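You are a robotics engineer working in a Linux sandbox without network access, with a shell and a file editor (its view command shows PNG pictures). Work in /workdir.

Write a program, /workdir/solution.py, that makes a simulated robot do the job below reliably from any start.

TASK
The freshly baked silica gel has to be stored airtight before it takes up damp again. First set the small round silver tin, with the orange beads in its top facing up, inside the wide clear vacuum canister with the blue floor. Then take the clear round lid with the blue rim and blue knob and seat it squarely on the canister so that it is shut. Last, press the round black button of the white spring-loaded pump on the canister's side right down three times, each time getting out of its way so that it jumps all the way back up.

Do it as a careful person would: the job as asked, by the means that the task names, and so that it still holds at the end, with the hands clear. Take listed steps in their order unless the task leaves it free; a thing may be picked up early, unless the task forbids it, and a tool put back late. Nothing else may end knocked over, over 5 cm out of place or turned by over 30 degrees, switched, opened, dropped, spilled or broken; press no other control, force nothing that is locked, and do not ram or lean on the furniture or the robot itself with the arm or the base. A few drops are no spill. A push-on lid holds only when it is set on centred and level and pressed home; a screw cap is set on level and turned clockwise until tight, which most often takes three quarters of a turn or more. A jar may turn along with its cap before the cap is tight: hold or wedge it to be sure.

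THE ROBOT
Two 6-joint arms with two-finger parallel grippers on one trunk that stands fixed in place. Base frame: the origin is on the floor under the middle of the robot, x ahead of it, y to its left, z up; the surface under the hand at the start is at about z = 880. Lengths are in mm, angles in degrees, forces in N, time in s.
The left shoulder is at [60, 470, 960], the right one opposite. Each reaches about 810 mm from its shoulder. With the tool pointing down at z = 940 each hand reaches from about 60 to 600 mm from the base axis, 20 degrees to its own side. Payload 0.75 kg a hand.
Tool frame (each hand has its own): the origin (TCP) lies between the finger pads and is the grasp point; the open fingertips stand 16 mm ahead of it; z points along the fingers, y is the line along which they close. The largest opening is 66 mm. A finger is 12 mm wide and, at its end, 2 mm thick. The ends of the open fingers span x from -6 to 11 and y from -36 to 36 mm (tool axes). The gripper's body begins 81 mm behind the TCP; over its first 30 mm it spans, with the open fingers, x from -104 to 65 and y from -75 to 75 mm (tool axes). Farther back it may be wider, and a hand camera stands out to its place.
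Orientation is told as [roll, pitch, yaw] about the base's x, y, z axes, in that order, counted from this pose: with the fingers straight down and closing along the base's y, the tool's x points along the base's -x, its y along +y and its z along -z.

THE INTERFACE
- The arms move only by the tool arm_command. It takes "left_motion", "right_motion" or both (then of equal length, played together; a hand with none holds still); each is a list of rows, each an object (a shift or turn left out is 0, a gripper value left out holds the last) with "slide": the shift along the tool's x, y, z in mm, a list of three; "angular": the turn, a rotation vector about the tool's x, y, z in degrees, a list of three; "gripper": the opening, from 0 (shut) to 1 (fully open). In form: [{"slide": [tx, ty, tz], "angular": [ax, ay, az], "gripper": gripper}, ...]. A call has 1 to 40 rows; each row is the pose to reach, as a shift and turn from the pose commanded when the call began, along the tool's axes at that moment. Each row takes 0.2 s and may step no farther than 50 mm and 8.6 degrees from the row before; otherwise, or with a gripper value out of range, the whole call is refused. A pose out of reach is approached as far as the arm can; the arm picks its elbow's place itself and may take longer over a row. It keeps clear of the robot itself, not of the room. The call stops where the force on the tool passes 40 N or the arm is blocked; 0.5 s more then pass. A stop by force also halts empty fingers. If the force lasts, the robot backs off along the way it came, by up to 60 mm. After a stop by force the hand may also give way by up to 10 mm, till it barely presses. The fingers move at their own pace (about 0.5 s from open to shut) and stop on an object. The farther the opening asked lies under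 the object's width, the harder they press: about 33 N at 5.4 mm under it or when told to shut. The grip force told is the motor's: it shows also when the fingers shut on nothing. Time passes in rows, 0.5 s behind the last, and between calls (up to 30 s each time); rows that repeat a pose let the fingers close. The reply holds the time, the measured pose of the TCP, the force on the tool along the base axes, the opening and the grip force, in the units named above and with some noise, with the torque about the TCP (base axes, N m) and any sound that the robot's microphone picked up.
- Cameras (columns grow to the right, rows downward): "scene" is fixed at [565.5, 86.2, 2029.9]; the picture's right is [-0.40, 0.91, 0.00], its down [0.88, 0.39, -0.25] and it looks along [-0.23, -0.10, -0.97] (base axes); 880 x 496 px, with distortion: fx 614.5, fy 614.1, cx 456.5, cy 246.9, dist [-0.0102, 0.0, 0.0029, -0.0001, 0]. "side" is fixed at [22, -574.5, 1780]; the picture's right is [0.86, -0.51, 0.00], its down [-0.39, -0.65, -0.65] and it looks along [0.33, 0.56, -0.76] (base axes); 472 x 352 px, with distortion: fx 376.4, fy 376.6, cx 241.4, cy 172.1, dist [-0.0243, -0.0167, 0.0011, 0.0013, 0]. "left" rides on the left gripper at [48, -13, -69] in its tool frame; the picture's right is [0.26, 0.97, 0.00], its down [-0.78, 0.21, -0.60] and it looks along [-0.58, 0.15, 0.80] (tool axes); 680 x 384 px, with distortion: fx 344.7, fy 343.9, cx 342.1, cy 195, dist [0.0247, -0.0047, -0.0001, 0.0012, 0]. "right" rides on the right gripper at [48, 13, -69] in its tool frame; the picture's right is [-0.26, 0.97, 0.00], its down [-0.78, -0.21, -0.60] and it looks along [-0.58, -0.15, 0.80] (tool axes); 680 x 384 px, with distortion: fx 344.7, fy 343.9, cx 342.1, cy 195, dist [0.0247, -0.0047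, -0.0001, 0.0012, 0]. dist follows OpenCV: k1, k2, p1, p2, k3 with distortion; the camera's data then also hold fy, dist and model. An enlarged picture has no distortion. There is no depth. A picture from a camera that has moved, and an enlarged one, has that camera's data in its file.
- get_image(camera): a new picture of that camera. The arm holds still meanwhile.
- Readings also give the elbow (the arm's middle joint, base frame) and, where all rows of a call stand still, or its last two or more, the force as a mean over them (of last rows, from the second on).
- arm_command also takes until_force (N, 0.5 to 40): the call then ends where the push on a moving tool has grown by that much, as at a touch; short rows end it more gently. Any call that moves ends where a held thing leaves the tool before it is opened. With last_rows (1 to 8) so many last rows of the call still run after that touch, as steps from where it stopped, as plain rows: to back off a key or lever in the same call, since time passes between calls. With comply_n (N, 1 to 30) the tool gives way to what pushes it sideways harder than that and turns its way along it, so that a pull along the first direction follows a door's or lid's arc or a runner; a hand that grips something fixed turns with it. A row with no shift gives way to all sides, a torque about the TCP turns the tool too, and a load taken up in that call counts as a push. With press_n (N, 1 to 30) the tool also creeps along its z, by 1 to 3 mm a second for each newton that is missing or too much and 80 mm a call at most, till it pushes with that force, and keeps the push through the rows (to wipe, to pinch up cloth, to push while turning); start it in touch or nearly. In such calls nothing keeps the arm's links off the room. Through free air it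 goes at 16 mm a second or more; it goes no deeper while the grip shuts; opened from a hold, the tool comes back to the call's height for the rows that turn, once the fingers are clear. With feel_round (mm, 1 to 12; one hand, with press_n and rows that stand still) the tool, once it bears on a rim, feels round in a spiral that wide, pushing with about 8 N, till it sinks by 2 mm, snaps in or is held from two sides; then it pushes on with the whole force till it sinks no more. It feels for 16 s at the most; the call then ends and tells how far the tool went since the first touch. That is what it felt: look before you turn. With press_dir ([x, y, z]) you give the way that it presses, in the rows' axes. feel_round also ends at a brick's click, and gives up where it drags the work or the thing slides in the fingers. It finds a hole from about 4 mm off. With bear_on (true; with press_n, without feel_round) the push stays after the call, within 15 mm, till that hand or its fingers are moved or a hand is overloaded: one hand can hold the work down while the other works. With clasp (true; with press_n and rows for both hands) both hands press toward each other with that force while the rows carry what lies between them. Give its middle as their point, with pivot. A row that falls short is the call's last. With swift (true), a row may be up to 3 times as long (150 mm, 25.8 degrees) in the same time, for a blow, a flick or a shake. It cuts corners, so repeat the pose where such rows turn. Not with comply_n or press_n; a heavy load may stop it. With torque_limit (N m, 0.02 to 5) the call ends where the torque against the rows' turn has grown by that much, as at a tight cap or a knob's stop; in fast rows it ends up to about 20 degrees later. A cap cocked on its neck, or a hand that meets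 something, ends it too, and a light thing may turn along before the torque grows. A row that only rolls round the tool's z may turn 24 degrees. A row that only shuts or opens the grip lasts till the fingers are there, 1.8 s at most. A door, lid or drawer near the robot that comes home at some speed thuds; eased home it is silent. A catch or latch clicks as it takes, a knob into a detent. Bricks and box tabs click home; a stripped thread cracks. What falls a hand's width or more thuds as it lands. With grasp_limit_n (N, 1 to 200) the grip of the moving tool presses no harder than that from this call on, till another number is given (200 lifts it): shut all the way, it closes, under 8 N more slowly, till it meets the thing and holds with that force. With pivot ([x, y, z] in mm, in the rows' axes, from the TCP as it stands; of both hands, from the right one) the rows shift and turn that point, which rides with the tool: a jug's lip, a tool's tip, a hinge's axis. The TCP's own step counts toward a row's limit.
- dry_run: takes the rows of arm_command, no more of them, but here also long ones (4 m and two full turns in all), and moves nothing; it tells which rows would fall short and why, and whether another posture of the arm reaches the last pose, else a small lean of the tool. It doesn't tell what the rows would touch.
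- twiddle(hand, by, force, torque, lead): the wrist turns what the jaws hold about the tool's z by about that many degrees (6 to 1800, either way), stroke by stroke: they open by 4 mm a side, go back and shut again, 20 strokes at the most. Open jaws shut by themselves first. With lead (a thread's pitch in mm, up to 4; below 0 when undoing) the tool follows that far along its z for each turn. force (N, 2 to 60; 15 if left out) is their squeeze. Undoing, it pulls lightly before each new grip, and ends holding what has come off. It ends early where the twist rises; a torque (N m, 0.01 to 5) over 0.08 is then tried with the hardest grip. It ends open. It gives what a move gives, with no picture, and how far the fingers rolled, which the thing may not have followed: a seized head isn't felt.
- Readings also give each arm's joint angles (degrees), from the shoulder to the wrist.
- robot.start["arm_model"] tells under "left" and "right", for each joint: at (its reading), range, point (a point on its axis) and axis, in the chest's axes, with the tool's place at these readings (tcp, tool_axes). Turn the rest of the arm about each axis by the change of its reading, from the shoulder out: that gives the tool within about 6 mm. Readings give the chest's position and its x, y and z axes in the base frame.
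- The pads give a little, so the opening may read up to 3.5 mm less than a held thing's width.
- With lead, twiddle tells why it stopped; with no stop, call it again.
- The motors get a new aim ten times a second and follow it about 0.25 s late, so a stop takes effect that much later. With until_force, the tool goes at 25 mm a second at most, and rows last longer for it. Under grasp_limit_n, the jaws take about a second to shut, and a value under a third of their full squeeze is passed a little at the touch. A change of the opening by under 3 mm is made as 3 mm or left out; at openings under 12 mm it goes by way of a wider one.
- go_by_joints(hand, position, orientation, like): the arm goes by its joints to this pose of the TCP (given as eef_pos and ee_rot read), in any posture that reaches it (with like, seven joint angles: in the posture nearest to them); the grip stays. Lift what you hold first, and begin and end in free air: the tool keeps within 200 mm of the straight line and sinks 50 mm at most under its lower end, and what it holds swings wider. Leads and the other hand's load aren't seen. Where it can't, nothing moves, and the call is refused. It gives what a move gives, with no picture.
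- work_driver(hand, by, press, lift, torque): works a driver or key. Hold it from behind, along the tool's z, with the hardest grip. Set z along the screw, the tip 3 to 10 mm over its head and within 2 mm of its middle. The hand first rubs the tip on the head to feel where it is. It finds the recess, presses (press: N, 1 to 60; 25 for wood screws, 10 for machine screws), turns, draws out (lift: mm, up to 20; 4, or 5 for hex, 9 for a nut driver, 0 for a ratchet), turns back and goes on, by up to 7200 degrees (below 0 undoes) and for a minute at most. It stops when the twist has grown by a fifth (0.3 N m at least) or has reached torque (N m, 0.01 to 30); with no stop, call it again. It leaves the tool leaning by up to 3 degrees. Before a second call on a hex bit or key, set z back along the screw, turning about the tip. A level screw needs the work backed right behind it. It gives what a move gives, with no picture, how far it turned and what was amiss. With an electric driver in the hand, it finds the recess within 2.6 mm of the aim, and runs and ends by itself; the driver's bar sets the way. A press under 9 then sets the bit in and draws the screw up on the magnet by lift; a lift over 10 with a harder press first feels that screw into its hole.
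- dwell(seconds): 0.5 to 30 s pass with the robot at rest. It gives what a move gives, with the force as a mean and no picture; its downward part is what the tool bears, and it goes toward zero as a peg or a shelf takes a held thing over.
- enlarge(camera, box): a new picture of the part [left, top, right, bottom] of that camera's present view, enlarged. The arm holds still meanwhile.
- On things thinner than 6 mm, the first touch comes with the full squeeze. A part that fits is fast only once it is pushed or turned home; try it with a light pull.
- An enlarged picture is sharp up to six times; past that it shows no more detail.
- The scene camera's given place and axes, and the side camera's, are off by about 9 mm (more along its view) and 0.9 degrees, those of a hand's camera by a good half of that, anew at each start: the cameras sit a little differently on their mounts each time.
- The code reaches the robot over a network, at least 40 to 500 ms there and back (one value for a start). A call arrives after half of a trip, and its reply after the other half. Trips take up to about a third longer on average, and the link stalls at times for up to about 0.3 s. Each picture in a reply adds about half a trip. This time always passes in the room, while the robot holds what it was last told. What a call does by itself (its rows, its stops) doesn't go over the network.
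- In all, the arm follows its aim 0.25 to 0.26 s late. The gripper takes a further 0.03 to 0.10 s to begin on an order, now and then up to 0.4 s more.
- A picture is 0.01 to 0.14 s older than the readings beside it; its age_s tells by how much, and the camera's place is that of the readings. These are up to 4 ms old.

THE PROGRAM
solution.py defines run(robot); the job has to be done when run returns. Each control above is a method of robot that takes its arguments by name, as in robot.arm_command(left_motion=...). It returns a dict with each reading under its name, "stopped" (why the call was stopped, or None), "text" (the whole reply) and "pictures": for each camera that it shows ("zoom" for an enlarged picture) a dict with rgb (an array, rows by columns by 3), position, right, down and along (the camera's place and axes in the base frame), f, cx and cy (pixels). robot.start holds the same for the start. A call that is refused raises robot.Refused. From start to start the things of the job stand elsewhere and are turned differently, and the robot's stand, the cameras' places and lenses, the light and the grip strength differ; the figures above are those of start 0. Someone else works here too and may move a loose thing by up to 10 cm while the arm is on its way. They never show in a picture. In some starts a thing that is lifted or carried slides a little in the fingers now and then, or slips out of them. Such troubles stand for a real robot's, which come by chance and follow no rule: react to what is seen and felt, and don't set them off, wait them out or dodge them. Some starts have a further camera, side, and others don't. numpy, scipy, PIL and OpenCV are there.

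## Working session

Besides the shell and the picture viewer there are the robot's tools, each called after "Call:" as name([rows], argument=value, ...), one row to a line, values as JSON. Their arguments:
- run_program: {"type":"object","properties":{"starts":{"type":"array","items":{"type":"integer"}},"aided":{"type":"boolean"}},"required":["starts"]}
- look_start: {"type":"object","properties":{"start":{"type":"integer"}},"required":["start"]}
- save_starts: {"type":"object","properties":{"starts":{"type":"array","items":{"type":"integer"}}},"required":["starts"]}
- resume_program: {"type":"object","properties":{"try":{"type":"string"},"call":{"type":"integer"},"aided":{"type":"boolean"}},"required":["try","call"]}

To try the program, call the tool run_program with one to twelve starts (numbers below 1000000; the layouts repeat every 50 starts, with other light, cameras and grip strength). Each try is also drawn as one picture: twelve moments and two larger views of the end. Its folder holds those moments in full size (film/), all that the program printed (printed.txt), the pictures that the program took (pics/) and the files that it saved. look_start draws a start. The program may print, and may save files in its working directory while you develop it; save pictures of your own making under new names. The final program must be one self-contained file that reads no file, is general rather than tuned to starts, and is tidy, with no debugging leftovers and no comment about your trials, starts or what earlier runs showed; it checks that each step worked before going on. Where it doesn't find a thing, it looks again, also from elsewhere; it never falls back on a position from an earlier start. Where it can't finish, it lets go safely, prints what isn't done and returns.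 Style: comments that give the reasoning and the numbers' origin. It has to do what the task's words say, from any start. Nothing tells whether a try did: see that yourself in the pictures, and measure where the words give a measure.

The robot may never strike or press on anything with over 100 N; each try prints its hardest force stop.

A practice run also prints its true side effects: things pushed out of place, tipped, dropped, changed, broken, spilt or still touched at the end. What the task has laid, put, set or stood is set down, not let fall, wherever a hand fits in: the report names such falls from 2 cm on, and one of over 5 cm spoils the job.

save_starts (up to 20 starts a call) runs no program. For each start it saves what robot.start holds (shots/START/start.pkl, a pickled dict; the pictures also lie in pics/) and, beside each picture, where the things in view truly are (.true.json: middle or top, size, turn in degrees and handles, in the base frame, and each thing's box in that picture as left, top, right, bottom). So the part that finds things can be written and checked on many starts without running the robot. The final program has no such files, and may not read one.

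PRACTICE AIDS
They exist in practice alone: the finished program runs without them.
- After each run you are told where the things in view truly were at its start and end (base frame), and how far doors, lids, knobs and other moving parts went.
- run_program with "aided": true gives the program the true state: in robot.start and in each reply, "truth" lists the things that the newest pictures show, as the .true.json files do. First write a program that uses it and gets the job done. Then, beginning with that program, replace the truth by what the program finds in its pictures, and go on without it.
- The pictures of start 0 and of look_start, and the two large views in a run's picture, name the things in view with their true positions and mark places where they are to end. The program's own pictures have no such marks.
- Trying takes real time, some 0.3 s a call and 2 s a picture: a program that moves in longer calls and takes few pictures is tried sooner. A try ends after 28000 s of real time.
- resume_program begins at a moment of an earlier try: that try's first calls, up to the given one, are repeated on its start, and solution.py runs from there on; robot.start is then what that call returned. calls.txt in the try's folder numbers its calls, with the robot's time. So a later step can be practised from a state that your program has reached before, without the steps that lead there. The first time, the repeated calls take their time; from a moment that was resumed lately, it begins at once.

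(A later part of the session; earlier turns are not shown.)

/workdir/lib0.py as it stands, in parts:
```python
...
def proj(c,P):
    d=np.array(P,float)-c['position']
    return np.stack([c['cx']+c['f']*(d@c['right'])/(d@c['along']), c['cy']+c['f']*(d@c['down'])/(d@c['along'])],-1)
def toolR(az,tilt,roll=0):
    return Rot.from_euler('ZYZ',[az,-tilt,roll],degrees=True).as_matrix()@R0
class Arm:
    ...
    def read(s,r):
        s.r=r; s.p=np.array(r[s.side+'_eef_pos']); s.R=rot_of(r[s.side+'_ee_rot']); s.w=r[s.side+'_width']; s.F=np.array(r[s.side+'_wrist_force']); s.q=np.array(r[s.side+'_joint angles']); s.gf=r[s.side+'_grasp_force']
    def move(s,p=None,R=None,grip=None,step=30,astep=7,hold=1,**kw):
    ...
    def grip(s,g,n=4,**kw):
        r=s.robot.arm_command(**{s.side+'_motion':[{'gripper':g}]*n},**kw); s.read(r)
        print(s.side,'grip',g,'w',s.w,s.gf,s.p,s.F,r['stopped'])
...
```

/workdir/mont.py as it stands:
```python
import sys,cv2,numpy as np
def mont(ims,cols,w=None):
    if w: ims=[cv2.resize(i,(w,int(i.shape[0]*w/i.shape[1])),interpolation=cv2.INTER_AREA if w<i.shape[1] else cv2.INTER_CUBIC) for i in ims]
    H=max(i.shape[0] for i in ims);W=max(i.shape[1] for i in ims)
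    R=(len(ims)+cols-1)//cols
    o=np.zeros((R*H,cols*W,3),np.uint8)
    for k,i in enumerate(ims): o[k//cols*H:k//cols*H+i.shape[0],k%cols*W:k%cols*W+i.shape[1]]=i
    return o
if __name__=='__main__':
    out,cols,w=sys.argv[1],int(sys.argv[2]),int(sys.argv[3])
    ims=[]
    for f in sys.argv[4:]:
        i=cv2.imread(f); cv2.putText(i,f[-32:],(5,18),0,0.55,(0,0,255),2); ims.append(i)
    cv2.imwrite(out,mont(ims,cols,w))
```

View /workdir/v/a.png

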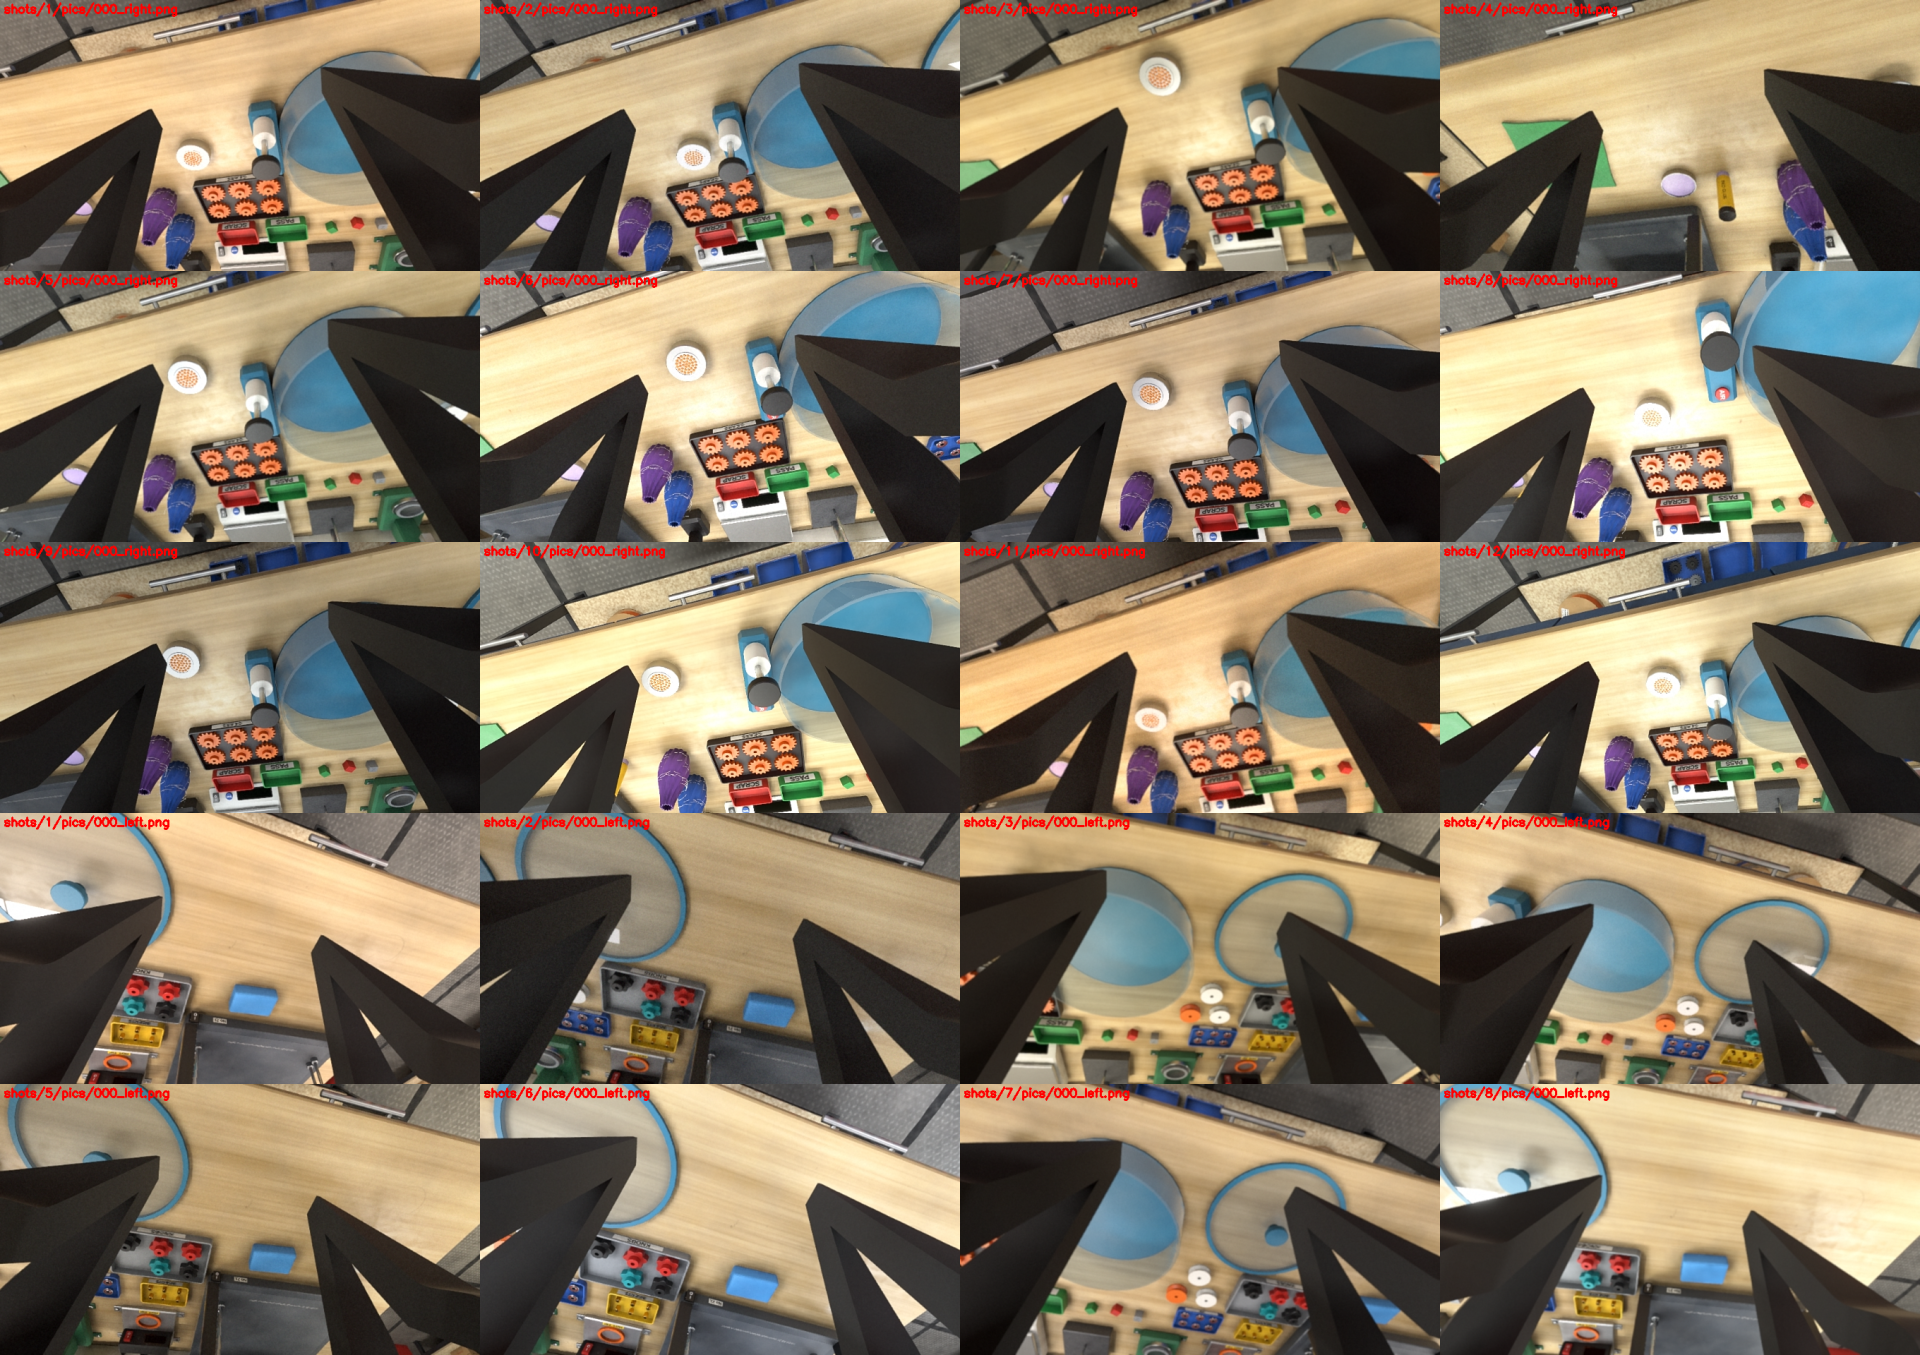

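View /workdir/v/b.png

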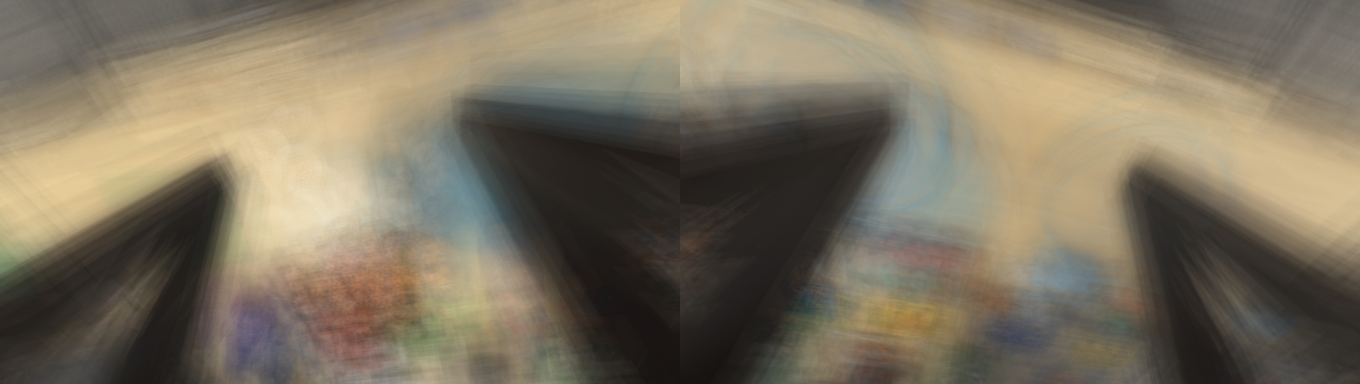

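```bash
cd /workdir; cat > g2.py <<'E'
from lib0 import *
import json,glob,itertools
def box(x0,x1,y0,y1,z0,z1,s=12):
    g=lambda a,b: np.linspace(a,b,max(2,int(abs(b-a)/s)+2))
    return np.array(list(itertools.product(g(x0,x1),g(y0,y1),g(z0,z1))))
H=[box(-22,22,-76,76,-74,-74),box(-37,31,-76,76,-96,-102),box(44,65,3,24,-69,-90),box(20,44,10,16,-84,-84),box(-40,15,-22,22,-105,-135),box(-30,30,-30,30,-135,-200,20)]
for a,b in (((-40,-105),(-70,-116)),((-70,-116),(-108,-95)),((-108,-95),(-118,-118))):
    for t in np.linspace(0,1,5):
        x,z=np.array(a)*(1-t)+np.array(b)*t; H.append(box(x,x,-22,22,z,z))
for sg in (1,-1):
    for z,x0,x1,y in ((0,-10,14,44),(-20,-17,22,55),(-40,-26,31,63),(-60,-22,22,63)):
        H.append(np.array([[x0,sg*y,z],[x1,sg*y,z]]))
H=np.concatenate(H); print(len(H))
def clear(P,C,pump):
    r=np.hypot(P[...,0]-C[0],P[...,1]-C[1]); dw=np.hypot(np.maximum(np.abs(r-123)-3,0),np.maximum(P[...,2]-965,0))
    r=np.hypot(P[...,0]-pump[0],P[...,1]-pump[1]); dp=np.hypot(np.maximum(r-20,0),np.maximum(P[...,2]-1027,0))
    return np.minimum(dw,dp).min(-1)
S=np.array([60,-470,960.])
for C in ((490,10),(490,60),(540,10),(540,60),(490,110),(590,10),(590,60),(540,110)):
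    C=np.array(C,float); pump=C+[-50,-150]; az0=np.degrees(np.arctan2(C[1]+470,C[0]-60))
    for roll in (0,180):
        best=[]
        for tilt in range(5,55,5):
          bb=(0,)
          for daz in range(-30,31,10):
            R=toolR(az0+daz,tilt,roll); HP=H@R.T
            z=886+8+16*np.cos(np.radians(tilt))+6*np.sin(np.radians(tilt))
            g=np.array([[C[0]+a,C[1]+b,z] for a in range(-75,76,5) for b in range(-75,76,5) if np.hypot(a,b)<76])
            W=g-200*R[:,2]-S; g=g[np.linalg.norm(W,axis=1)<=600]
            if not len(g): continue
            cl=clear(g[:,None]+HP,C,pump)
            for dz in (15,30,45,60):
                g2=g+[0,0,dz]; W=g2-200*R[:,2]-S; h=np.hypot(W[:,0],W[:,1]); ex=np.maximum(0,h-np.sqrt(600**2-W[:,2]**2))
                g2[:,:2]-=W[:,:2]/h[:,None]*ex[:,None]
                cl=np.minimum(cl,clear(g2[:,None]+HP,C,pump))
            k=cl.argmax()
            if cl[k]>bb[0]: bb=(round(cl[k]),tilt,daz,tuple((g[k,:2]-C).astype(int).tolist()))
          best.append(bb)
        print(C,round(np.hypot(*(C-S[:2]))),'roll',roll,sorted(best,reverse=True)[:3])
E
python3 g2.py
```

```text
940
[490.  10.] 644 roll 0 [(38, 35, 20, (20, 50)), (38, 30, 0, (30, 30)), (37, 45, -20, (55, 30))]
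[490.  10.] 644 roll 180 [(25, 50, 0, (50, 55)), (25, 45, 0, (50, 55)), (24, 15, -20, (-20, -10))]
[490.  60.] 682 roll 0 [(34, 50, -10, (45, 40)), (30, 45, -10, (35, 30)), (25, 40, 0, (20, 25))]
[490.  60.] 682 roll 180 [(15, 25, -10, (-10, -15)), (13, 20, 0, (-20, -25)), (10, 30, 0, (-15, -10))]
[540.  10.] 679 roll 0 [(35, 50, -10, (50, 35)), (33, 45, -10, (45, 30)), (27, 40, -10, (30, 20))]
[540.  10.] 679 roll 180 [(16, 20, 0, (-20, -20)), (15, 25, 0, (-15, -15)), (10, 50, 0, (45, 45))]
[540.  60.] 715 roll 0 [(16, 50, 0, (20, 25)), (10, 45, 0, (10, 15)), (5, 40, 0, (0, 5))]
[540.  60.] 715 roll 180 [(4, 30, -30, (-70, -25)), (4, 25, -20, (-65, -35)), (3, 35, -20, (-20, -15))]
[490. 110.] 722 roll 0 [(12, 50, -10, (15, 15)), (5, 45, -10, (10, 5)), (3, 25, 10, (-60, -40))]
[490. 110.] 722 roll 180 [(3, 35, 0, (-15, -20)), (3, 30, -20, (-65, -35)), (2, 40, -30, (-70, -25))]
[590.  10.] 715 roll 0 [(17, 50, 0, (25, 20)), (10, 45, 0, (15, 10)), (5, 40, 0, (5, 0))]
[590.  10.] 715 roll 180 [(4, 30, -20, (-70, -25)), (4, 25, -20, (-50, -40)), (3, 35, -20, (-25, -10))]
[590.  60.] 750 roll 0 [(2, 40, -20, (-75, -10)), (0, 45, -20, (-65, -35)), (0,)]
[590.  60.] 750 roll 180 [(2, 40, -30, (-70, -25)), (0, 45, -20, (-70, -25)), (0,)]
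[540. 110.] 753 roll 0 [(2, 40, -20, (-60, -40)), (1, 45, -30, (-70, -25)), (0,)]
[540. 110.] 753 roll 180 [(2, 40, -20, (-65, -35)), (1, 45, -30, (-70, -25)), (0,)]
```

```bash
cd /workdir; cat > g3.py <<'E'
from lib0 import *
from mont import mont
out=pickle.load(open('runs/006_start0/out.pkl','rb'))
def circ(c,r,n=90):
    a=np.linspace(0,2*np.pi,n); return np.array(c)+r*np.stack([np.cos(a),np.sin(a),0*a],1)
ims=[]
for r,z in out:
    k=list(z['pictures'])[0]
    if k=='zoom': continue
    c=z['pictures'][k]; im=c['rgb'][...,::-1].copy()
    for C,rad in (((450,350,887),126),((450,350,917),20),((490,60,880),126),((490,60,965),126),((440,-90,1027),20),((356,-266,900),33)):
        P=circ(C,rad); ok=(P-c['position'])@c['along']>30
        for u in proj(c,P[ok]): cv2.circle(im,(int(u[0]),int(u[1])),1,(0,0,255),-1)
    ims.append(im)
cv2.imwrite('v/a.png',mont(ims,3,660))
E
python3 g3.py
```

```text
(no output)
```

View /workdir/v/a.png

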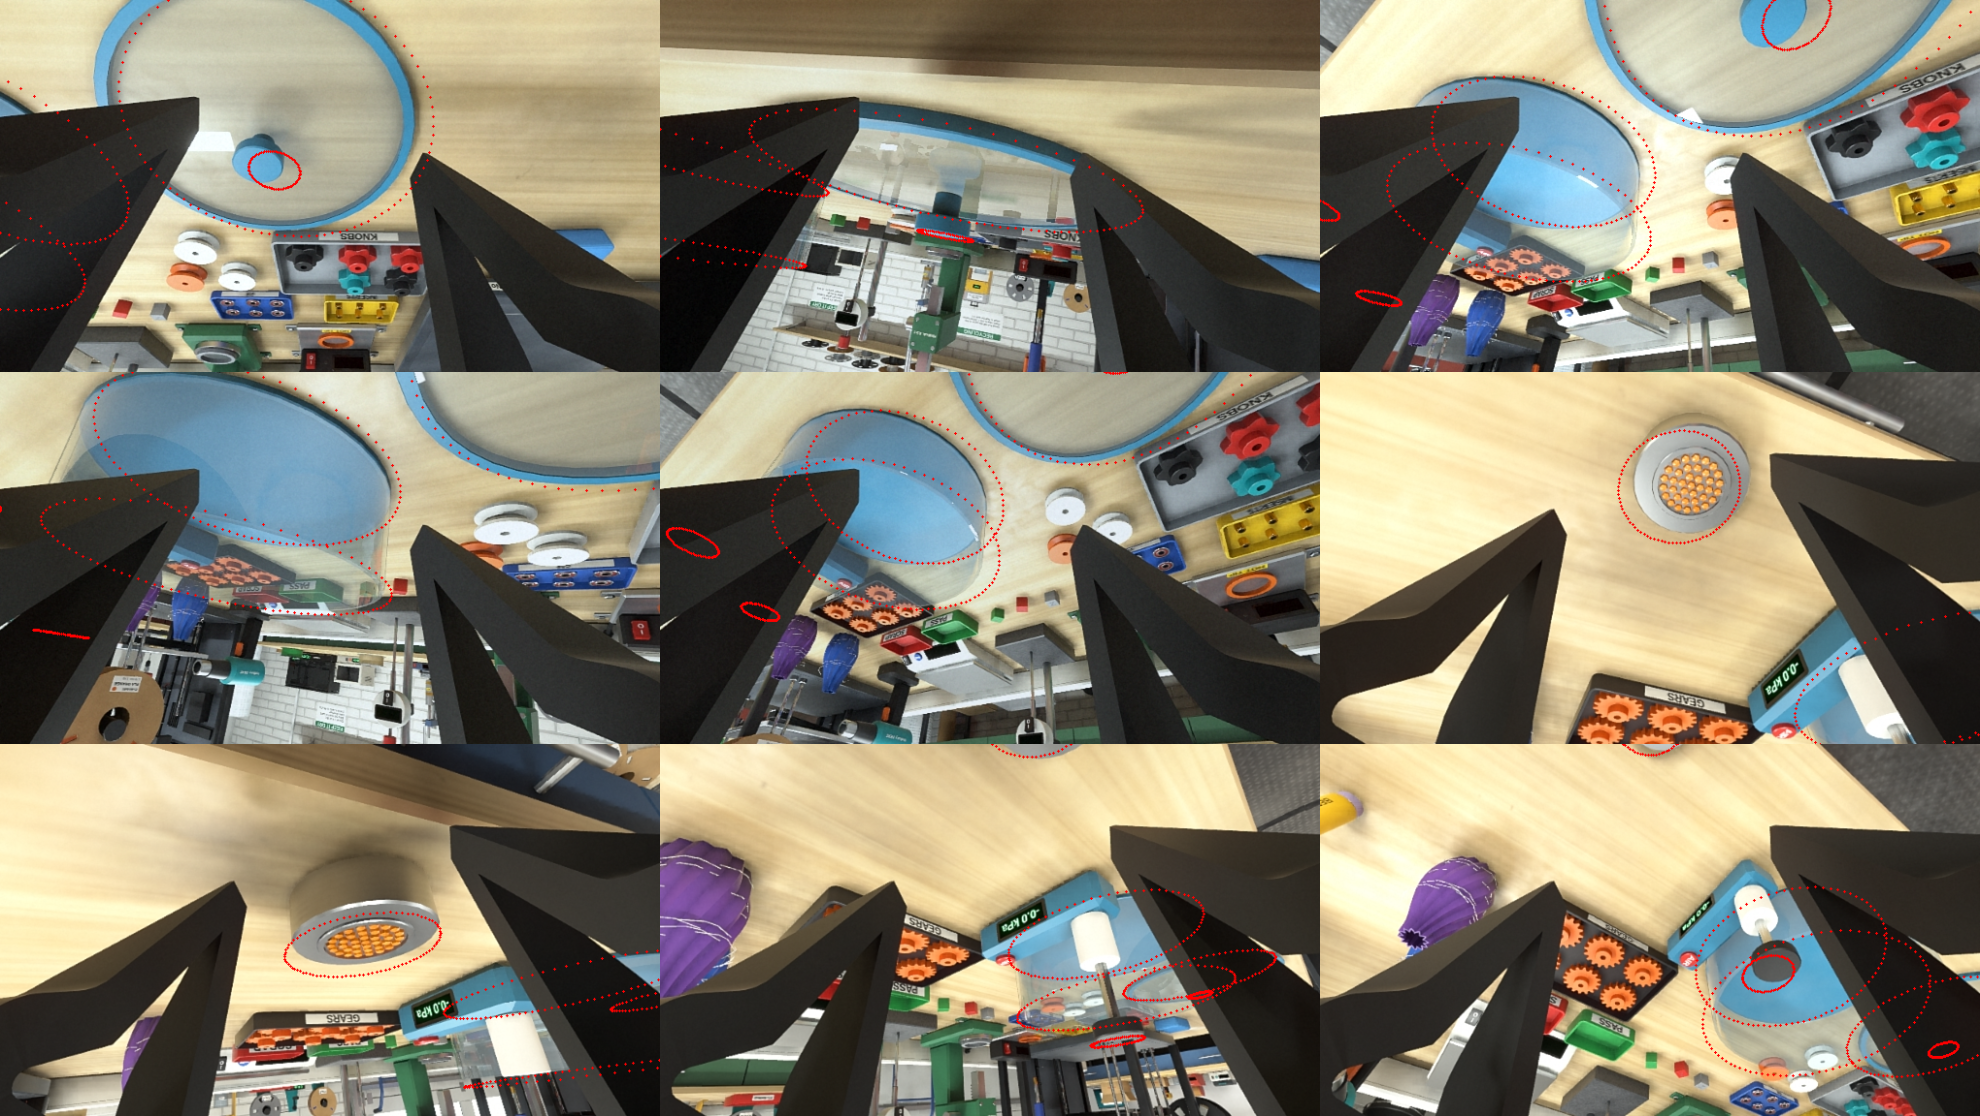

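```bash
cd /workdir; cat > exp.py <<'E'
def run(robot):
    A=Arm(robot,'right'); L=Arm(robot,'left')
    out=[]
    for a,p,az in ((A,[420,-330,980],-10),(L,[400,520,1000],-10)):
        a.move(p,toolR(az,-10,0))
        for g in (1,.8,.6,.4,.2,0):
            a.grip(g); out.append((a.r,robot.get_image(camera=a.side)))
        a.grip(1)
    pickle.dump(out,open('out.pkl','wb'))
    L.move([400,400,1100],toolR(-20,30,0))
    L.move([490,20,1060],toolR(-46,45,0))
    R=L.R.copy(); p0=L.p.copy(); cmd=np.zeros(3); log=[]
    for ax in (0,1,2):
        for st in [2]*5+[-2]*10+[2]*5:
            d=np.zeros(3); d[ax]=st; cmd+=d
            r=robot.arm_command(left_motion=[{'slide':list(map(float,R.T@d))}]); L.read(r)
            print(cmd,np.round(L.p-p0,1),L.q,L.F)
            log.append((cmd.copy(),r))
    pickle.dump(log,open('log.pkl','wb'))
E
cat lib0.py exp.py > solution.py
```

```text
(no output)
```

Call:
run_program(starts=[0])

```text
start 0: the program ran to its end; ended at 96 s after 90 calls; force stops 0; side effects: none; picture: runs/007_start0/film.png
truly, at the start (base frame, mm): silica gel tin middle [356.0, -266.0, 891.0], turned 155.0 degrees; vacuum canister inside top [490.0, 60.0, 886.0], turned 0.0 degrees; canister lid middle [450.0, 350.0, 898.0], turned 90.0 degrees; vacuum canister middle [490.0, 37.0, 922.0], turned 0.0 degrees; vacuum pump middle [440.0, -90.0, 1014.0], slid to -0.0 (shut 0.0, open 45.0); glue dauber middle [610.0, -480.0, 928.0], turned -90.0 degrees; filament spool middle [710.0, -499.0, 1169.0], turned -180.0 degrees; spiral vase middle [620.0, -350.0, 940.0], turned -43.0 degrees; star knob middle [618.0, 502.0, 897.0], turned 68.0 degrees; star knob middle [620.0, 441.0, 897.0], turned 36.0 degrees; star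 knob middle [619.0, 377.0, 897.0], turned 31.0 degrees; glue tin middle [610.0, -570.0, 885.0], turned 90.0 degrees; parts tray middle [650.0, 440.0, 889.0], turned -90.0 degrees; plate sponge middle [605.0, 670.0, 894.0]
truly, at the end (base frame, mm): silica gel tin middle [356.0, -266.0, 891.0], turned 155.0 degrees; vacuum canister inside top [490.0, 60.0, 886.0], turned 0.0 degrees; canister lid middle [450.0, 350.0, 898.0], turned 90.0 degrees; vacuum canister middle [490.0, 37.0, 922.0], turned 0.0 degrees; vacuum pump middle [440.0, -90.0, 1014.0], slid to -0.0 (shut 0.0, open 45.0); air valve middle [545.0, -90.0, 922.0], slid to -0.0 (shut 0.0, open 2.0); spiral vase middle [620.0, -350.0, 940.0], turned -43.0 degrees; printed gear middle [623.0, -232.0, 893.0], turned -35.0 degrees; printed gear middle [623.0, -108.0, 893.0], turned 162.0 degrees; glue dauber middle [610.0, -480.0, 928.0], turned -90.0 degrees; assembly bench drawer three middle [485.0, -184.0, 764.0], slid to 0.0 (shut 0.0, open 380.0); printed gear middle [623.0, -170.0, 893.0], turned 75.0 degrees; printed gear middle [688.0, -109.0, 893.0], turned 28.0 degrees; printed gear middle [686.0, -235.0, 893.0], turned 105.0 degrees; parts tray middle [655.0, -170.0, 889.0], turned -90.0 degrees; spiral vase middle [720.0, -340.0, 940.0], turned -77.0 degrees
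truly, parts that move: vacuum pump slides from 0 (shut) to 45 (open) mm: -0 at the start, -0 to -0 on the way, -0 at the end; assembly bench drawer three slides from 0 (shut) to 380 (open) mm: 0 at the start, 0 to 0 on the way, 0 at the end; air valve slides from 0 (shut) to 2 (open) mm: -0 at the start, -0 to -0 on the way, -0 at the end
[47.3 25.3  0.  65.5 -2.4 44.1  1.5] [-15.2  16.7  -8.6]
[ 0. -6.  0.] [-0.6 -6.6 -1.6] [47.4 25.4  0.  65.1 -2.5 44.3  1.7] [-16.4  17.6  -7.5]
[ 0. -8.  0.] [-1.2 -8.2 -0.8] [47.6 25.6  0.  64.5 -2.7 44.7  1.9] [-15.1  18.4  -8.6]
[  0. -10.   0.] [ -0.5 -10.3  -0.9] [47.7 26.1  0.  63.9 -2.8 44.8  2.1] [-14.6  19.1  -7.8]
[ 0. -8.  0.] [ -0.5 -10.5  -0.8] [47.7 26.1  0.  63.9 -2.8 44.9  2.1] [-0.7  0.3  2.8]
[ 0. -6.  0.] [-0.8 -9.7 -3.5] [47.7 26.1  0.  64.2 -2.7 44.8  1.9] [  7.6 -10.4   6.2]
[ 0. -4.  0.] [-0.2 -8.4 -6.7] [47.5 26.1  0.  64.7 -2.5 44.6  1.7] [  8.8 -11.9   6.9]
[ 0. -2.  0.] [-0.4 -7.5 -9.4] [47.4 26.1  0.  65.1 -2.4 44.4  1.6] [ 11.1 -13.5   5.8]
[0. 0. 0.] [ -0.5  -6.  -12.7] [47.3 26.1  0.  65.6 -2.3 44.4  1.4] [ 12.8 -16.4   6. ]
[0. 0. 2.] [  0.2  -5.3 -13. ] [47.2 26.1  0.  65.6 -2.1 44.4  1.3] [ 7.2 -9.5 -0.4]
[0. 0. 4.] [  0.   -4.7 -13.2] [47.2 26.   0.  65.6 -2.1 44.7  1.2] [-6.8  5.3 -8.7]
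[0. 0. 6.] [ -0.1  -4.6 -10.7] [47.2 26.   0.  65.2 -2.1 45.1  1.2] [-6.7  6.1 -8. ]
[0. 0. 8.] [ 0.2 -4.6 -8. ] [47.2 26.   0.  64.7 -2.1 45.6  1.2] [-6.5  6.5 -8.9]
[ 0.  0. 10.] [ 0.1 -4.4 -6.3] [47.2 26.   0.  64.4 -2.1 45.9  1.2] [-6.1  7.9 -9.3]
[0. 0. 8.] [ 0.1 -4.4 -5.9] [47.2 26.   0.  64.3 -2.1 45.9  1.2] [ 0.2 -0.2 -2.6]
[0. 0. 6.] [ 0.5 -4.6 -5.3] [47.2 26.   0.  64.3 -2.1 45.8  1.2] [ 6.7 -7.9  2.9]
[0. 0. 4.] [ 0.9 -5.3 -6.2] [47.2 26.   0.  64.6 -2.1 45.2  1.2] [ 12.  -13.9   6.3]
[0. 0. 2.] [ 1.1 -5.2 -7.3] [47.2 25.9  0.  64.9 -2.1 44.9  1.2] [ 12.  -13.4   6.2]
[0. 0. 0.] [ 0.7 -5.1 -8.1] [47.1 25.9  0.  65.1 -2.1 44.7  1.2] [ 10.7 -12.8   6.3]
[ 0.  0. -2.] [  0.7  -5.  -11.4] [47.1 25.9  0.  65.7 -2.1 44.1  1.2] [ 12.8 -12.5   6.5]
[ 0.  0. -4.] [  0.5  -5.1 -13. ] [47.1 25.9  0.  66.  -2.1 43.8  1.2] [ 11.7 -13.3   6. ]
[ 0.  0. -6.] [  0.5  -4.8 -15.8] [47.1 25.9  0.  66.6 -2.1 43.3  1.2] [ 13.  -13.5   6.1]
[ 0.  0. -8.] [  0.7  -4.9 -15.8] [47.1 25.9  0.  66.7 -2.2 43.1  1.3] [ 11.8 -12.5   7. ]
[  0.   0. -10.] [  0.6  -4.8 -17.8] [47.2 25.9  0.  67.1 -2.2 42.7  1.3] [ 9.5 -9.8  5.6]
[ 0.  0. -8.] [  0.7  -4.8 -17.9] [47.1 25.9  0.  67.1 -2.2 42.6  1.3] [ 7.6 -8.9  2.1]
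[ 0.  0. -6.] [  0.5  -4.5 -18.1] [47.1 25.8  0.  67.2 -2.2 42.7  1.3] [ 5.  -4.6 -1.1]
[ 0.  0. -4.] [ -0.2  -3.7 -19. ] [47.1 25.8  0.  67.1 -2.2 43.1  1.3] [-6.1  7.2 -8.9]
[ 0.  0. -2.] [  0.   -4.  -15.9] [47.1 25.8  0.  66.6 -2.2 43.6  1.3] [-8.   9.1 -9.1]
[0. 0. 0.] [  0.1  -3.9 -13.3] [47.1 25.8  0.  66.2 -2.2 44.   1.3] [-8.7  8.1 -8.6]
```

```bash
cd /workdir; d=$(ls -d runs/* | tail -1); cat $d/printed.txt; python3 mont.py v/a.png 3 660 $(ls $d/pics/*.png | grep -v /000_)
```

```text
right -> [ 420. -330.  980.] at [ 417.1 -331.3  978.1] rot err [-0.2  0.3  0.2] F [-13.3  -4.3  -3.1] w 66.0 0.0 None
right grip 1 w 66.0 0.0 [ 417.6 -331.   978.3] [-12.4  -3.7  -0.9] None
right grip 0.8 w 53.0 0.0 [ 418.  -330.7  978.2] [-12.5  -4.6  -0.8] None
right grip 0.6 w 40.0 0.1 [ 418.4 -330.6  978.3] [-7.4 -3.1 -0.8] None
right grip 0.4 w 26.0 0.1 [ 418.8 -330.4  978.1] [-6.1 -2.4  1. ] None
right grip 0.2 w 13.0 0.1 [ 419.  -330.3  978. ] [-10.8  -3.9  -3.2] None
right grip 0 w 0.0 26.2 [ 419.2 -330.3  978. ] [-2.4 -1.1  2. ] None
right grip 1 w 66.0 0.0 [ 418.9 -330.4  978.1] [-2.4 -0.2  1.3] None
left -> [ 400.  520. 1000.] at [ 398.   517.1 1000.2] rot err [-0.2  0.5  0.1] F [-13.9  -1.5  -3.7] w 66.0 0.1 None
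left grip 1 w 66.0 0.0 [ 398.5  517.3 1000.5] [-13.6  -2.8  -2.8] None
left grip 0.8 w 53.0 0.2 [ 399.6  518.8 1000.5] [-6.6 -1.3  0. ] None
left grip 0.6 w 40.0 0.0 [ 400.1  519.  1000.2] [-14.9  -1.2  -5.3] None
left grip 0.4 w 26.0 0.1 [ 401.1  518.7 1000.2] [-0.6 -0.1  2.6] None
left grip 0.2 w 13.0 0.1 [ 401.1  518.8 1000.2] [-6.1 -0.2 -2.4] None
left grip 0 w 0.0 25.5 [ 401.2  518.9 1000.2] [-4.7 -0.7 -1.5] None
left grip 1 w 66.0 0.1 [ 401.2  518.7 1000.2] [ 1.6 -0.9  1.1] None
left -> [ 400.  400. 1100.] at [ 401.6  402.8 1095.2] rot err [0.4 1.2 0.2] F [12.8 -0.6  7.8] w 66.0 0.1 None
left -> [ 490.   20. 1060.] at [ 487.4   21.  1063.7] rot err [ 0.6 -1.1 -0.1] F [-16.2  16.8  -8.4] w 66.0 0.1 None
[2. 0. 0.] [ 1.  -1.9 -0.4] [46.9 24.9  0.  65.7 -1.9 44.2  1. ] [-16.6  16.8  -7.9]
[4. 0. 0.] [ 2.4 -2.6  0.4] [46.8 25.2  0.  65.  -1.7 44.6  0.7] [-17.1  16.8  -7.9]
[6. 0. 0.] [ 4.5 -2.6 -0.2] [46.6 25.6  0.  64.5 -1.5 44.7  0.4] [-17.3  16.1  -8. ]
[8. 0. 0.] [ 6.  -3.1  0.6] [46.5 25.9  0.  63.9 -1.5 45.   0.3] [-17.1  16.8  -8.6]
[10.  0.  0.] [ 7.8 -3.4  0.4] [46.4 26.2  0.  63.5 -1.3 45.1  0. ] [-17.   17.4  -7.6]
[8. 0. 0.] [ 7.9 -3.4  0.5] [46.4 26.2  0.  63.4 -1.3 45.1  0. ] [-2.3  3.1  0.4]
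[6. 0. 0.] [ 7.6 -3.2 -1.1] [46.4 26.2  0.  63.7 -1.5 45.1  0.2] [ 7.6 -7.4  7.1]
[4. 0. 0.] [ 6.1 -3.4 -4.2] [46.6 26.2  0.  64.1 -1.6 45.   0.5] [ 9.8 -9.4  6.4]
[2. 0. 0.] [ 4.5 -3.1 -8.8] [46.7 26.2  0.  64.8 -1.7 44.7  0.6] [ 12.2 -11.7   6.2]
[0. 0. 0.] [  3.7  -2.8 -11.6] [46.8 26.2  0.  65.2 -1.8 44.5  0.8] [ 14.3 -14.1   5.9]
[-2.  0.  0.] [  2.   -3.7 -14.6] [47.  26.2  0.  65.7 -2.  44.3  1.1] [ 16. -15.   6.]
[-4.  0.  0.] [ -0.3  -4.8 -17.5] [47.3 26.1  0.  66.3 -2.4 44.   1.5] [ 15.9 -16.7   6. ]
[-6.  0.  0.] [ -1.7  -4.7 -20.6] [47.4 26.1  0.  66.8 -2.5 43.8  1.7] [ 18.6 -18.4   4.6]
[-8.  0.  0.] [ -4.3  -4.6 -20.3] [47.6 25.7  0.  67.4 -2.8 43.7  2.1] [ 17.4 -19.8   4.9]
[-10.   0.   0.] [ -6.3  -5.  -20.2] [47.8 25.5  0.  67.6 -3.  43.6  2.3] [ 18.6 -18.4   4.4]
[-8.  0.  0.] [ -6.4  -5.  -20.1] [47.8 25.5  0.  67.7 -3.  43.6  2.3] [ 11.4 -11.6   1. ]
[-6.  0.  0.] [ -6.   -5.4 -18.5] [47.8 25.5  0.  67.5 -2.9 43.6  2.2] [-5.3  5.4 -8.2]
[-4.  0.  0.] [ -4.9  -6.  -15. ] [47.7 25.4  0.  67.  -2.7 43.7  2. ] [-7.5  6.8 -8.5]
[-2.  0.  0.] [ -2.9  -5.3 -12.1] [47.5 25.4  0.  66.6 -2.5 43.8  1.7] [-10.2   9.5  -8.4]
[0. 0. 0.] [-2.3 -5.9 -8.5] [47.5 25.4  0.  66.1 -2.5 44.   1.6] [-12.9  12.2  -8.3]
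[0. 2. 0.] [-0.6 -4.5 -8.3] [47.2 25.4  0.  66.  -2.2 44.   1.3] [-7.   6.1 -5.1]
[0. 4. 0.] [ 0.5 -3.2 -9.3] [47.  25.4  0.  66.2 -2.  44.   1.1] [ 10.2 -11.9   6.1]
[0. 6. 0.] [  0.3  -1.9 -13.8] [46.9 25.4  0.  66.9 -1.9 43.6  0.9] [ 13.1 -14.5   6. ]
[0. 8. 0.] [  0.2   0.1 -18. ] [46.8 25.4  0.  67.5 -1.7 43.4  0.7] [ 15.8 -18.1   5.4]
[ 0. 10.  0.] [  1.    2.  -20.4] [46.5 25.4  0.  67.9 -1.5 43.4  0.3] [ 16.2 -19.1   4.5]
[0. 8. 0.] [  1.    2.1 -20.2] [46.5 25.3  0.  67.9 -1.5 43.4  0.3] [ 7.7 -7.1 -0.9]
[0. 6. 0.] [  1.3   2.2 -18.7] [46.5 25.3  0.  67.8 -1.6 43.4  0.5] [-4.   5.3 -9.2]
[0. 4. 0.] [  0.8   0.5 -16.5] [46.7 25.3  0.  67.5 -1.8 43.4  0.7] [-5.7  7.6 -9. ]
[0. 2. 0.] [  0.7  -0.5 -13.7] [46.8 25.3  0.  67.1 -1.9 43.5  0.9] [-7.1  9.8 -8.3]
[0. 0. 0.] [  0.4  -2.  -10.5] [47.  25.3  0.  66.7 -2.  43.6  1.1] [-10.   11.6  -7.9]
[ 0. -2.  0.] [ 0.3 -3.8 -5.5] [47.1 25.3  0.  65.8 -2.2 44.1  1.3] [-12.9  15.   -8.7]
[ 0. -4.  0.] [-0.3 -5.2 -3.3] [47.3 25.3  0.  65.5 -2.4 44.1  1.5] [-15.2  16.7  -8.6]
[ 0. -6.  0.] [-0.6 -6.6 -1.6] [47.4 25.4  0.  65.1 -2.5 44.3  1.7] [-16.4  17.6  -7.5]
[ 0. -8.  0.] [-1.2 -8.2 -0.8] [47.6 25.6  0.  64.5 -2.7 44.7  1.9] [-15.1  18.4  -8.6]
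[  0. -10.   0.] [ -0.5 -10.3  -0.9] [47.7 26.1  0.  63.9 -2.8 44.8  2.1] [-14.6  19.1  -7.8]
[ 0. -8.  0.] [ -0.5 -10.5  -0.8] [47.7 26.1  0.  63.9 -2.8 44.9  2.1] [-0.7  0.3  2.8]
[ 0. -6.  0.] [-0.8 -9.7 -3.5] [47.7 26.1  0.  64.2 -2.7 44.8  1.9] [  7.6 -10.4   6.2]
[ 0. -4.  0.] [-0.2 -8.4 -6.7] [47.5 26.1  0.  64.7 -2.5 44.6  1.7] [  8.8 -11.9   6.9]
[ 0. -2.  0.] [-0.4 -7.5 -9.4] [47.4 26.1  0.  65.1 -2.4 44.4  1.6] [ 11.1 -13.5   5.8]
[0. 0. 0.] [ -0.5  -6.  -12.7] [47.3 26.1  0.  65.6 -2.3 44.4  1.4] [ 12.8 -16.4   6. ]
[0. 0. 2.] [  0.2  -5.3 -13. ] [47.2 26.1  0.  65.6 -2.1 44.4  1.3] [ 7.2 -9.5 -0.4]
[0. 0. 4.] [  0.   -4.7 -13.2] [47.2 26.   0.  65.6 -2.1 44.7  1.2] [-6.8  5.3 -8.7]
[0. 0. 6.] [ -0.1  -4.6 -10.7] [47.2 26.   0.  65.2 -2.1 45.1  1.2] [-6.7  6.1 -8. ]
[0. 0. 8.] [ 0.2 -4.6 -8. ] [47.2 26.   0.  64.7 -2.1 45.6  1.2] [-6.5  6.5 -8.9]
[ 0.  0. 10.] [ 0.1 -4.4 -6.3] [47.2 26.   0.  64.4 -2.1 45.9  1.2] [-6.1  7.9 -9.3]
[0. 0. 8.] [ 0.1 -4.4 -5.9] [47.2 26.   0.  64.3 -2.1 45.9  1.2] [ 0.2 -0.2 -2.6]
[0. 0. 6.] [ 0.5 -4.6 -5.3] [47.2 26.   0.  64.3 -2.1 45.8  1.2] [ 6.7 -7.9  2.9]
[0. 0. 4.] [ 0.9 -5.3 -6.2] [47.2 26.   0.  64.6 -2.1 45.2  1.2] [ 12.  -13.9   6.3]
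[0. 0. 2.] [ 1.1 -5.2 -7.3] [47.2 25.9  0.  64.9 -2.1 44.9  1.2] [ 12.  -13.4   6.2]
[0. 0. 0.] [ 0.7 -5.1 -8.1] [47.1 25.9  0.  65.1 -2.1 44.7  1.2] [ 10.7 -12.8   6.3]
[ 0.  0. -2.] [  0.7  -5.  -11.4] [47.1 25.9  0.  65.7 -2.1 44.1  1.2] [ 12.8 -12.5   6.5]
[ 0.  0. -4.] [  0.5  -5.1 -13. ] [47.1 25.9  0.  66.  -2.1 43.8  1.2] [ 11.7 -13.3   6. ]
[ 0.  0. -6.] [  0.5  -4.8 -15.8] [47.1 25.9  0.  66.6 -2.1 43.3  1.2] [ 13.  -13.5   6.1]
[ 0.  0. -8.] [  0.7  -4.9 -15.8] [47.1 25.9  0.  66.7 -2.2 43.1  1.3] [ 11.8 -12.5   7. ]
[  0.   0. -10.] [  0.6  -4.8 -17.8] [47.2 25.9  0.  67.1 -2.2 42.7  1.3] [ 9.5 -9.8  5.6]
[ 0.  0. -8.] [  0.7  -4.8 -17.9] [47.1 25.9  0.  67.1 -2.2 42.6  1.3] [ 7.6 -8.9  2.1]
[ 0.  0. -6.] [  0.5  -4.5 -18.1] [47.1 25.8  0.  67.2 -2.2 42.7  1.3] [ 5.  -4.6 -1.1]
[ 0.  0. -4.] [ -0.2  -3.7 -19. ] [47.1 25.8  0.  67.1 -2.2 43.1  1.3] [-6.1  7.2 -8.9]
[ 0.  0. -2.] [  0.   -4.  -15.9] [47.1 25.8  0.  66.6 -2.2 43.6  1.3] [-8.   9.1 -9.1]
[0. 0. 0.] [  0.1  -3.9 -13.3] [47.1 25.8  0.  66.2 -2.2 44.   1.3] [-8.7  8.1 -8.6]
```

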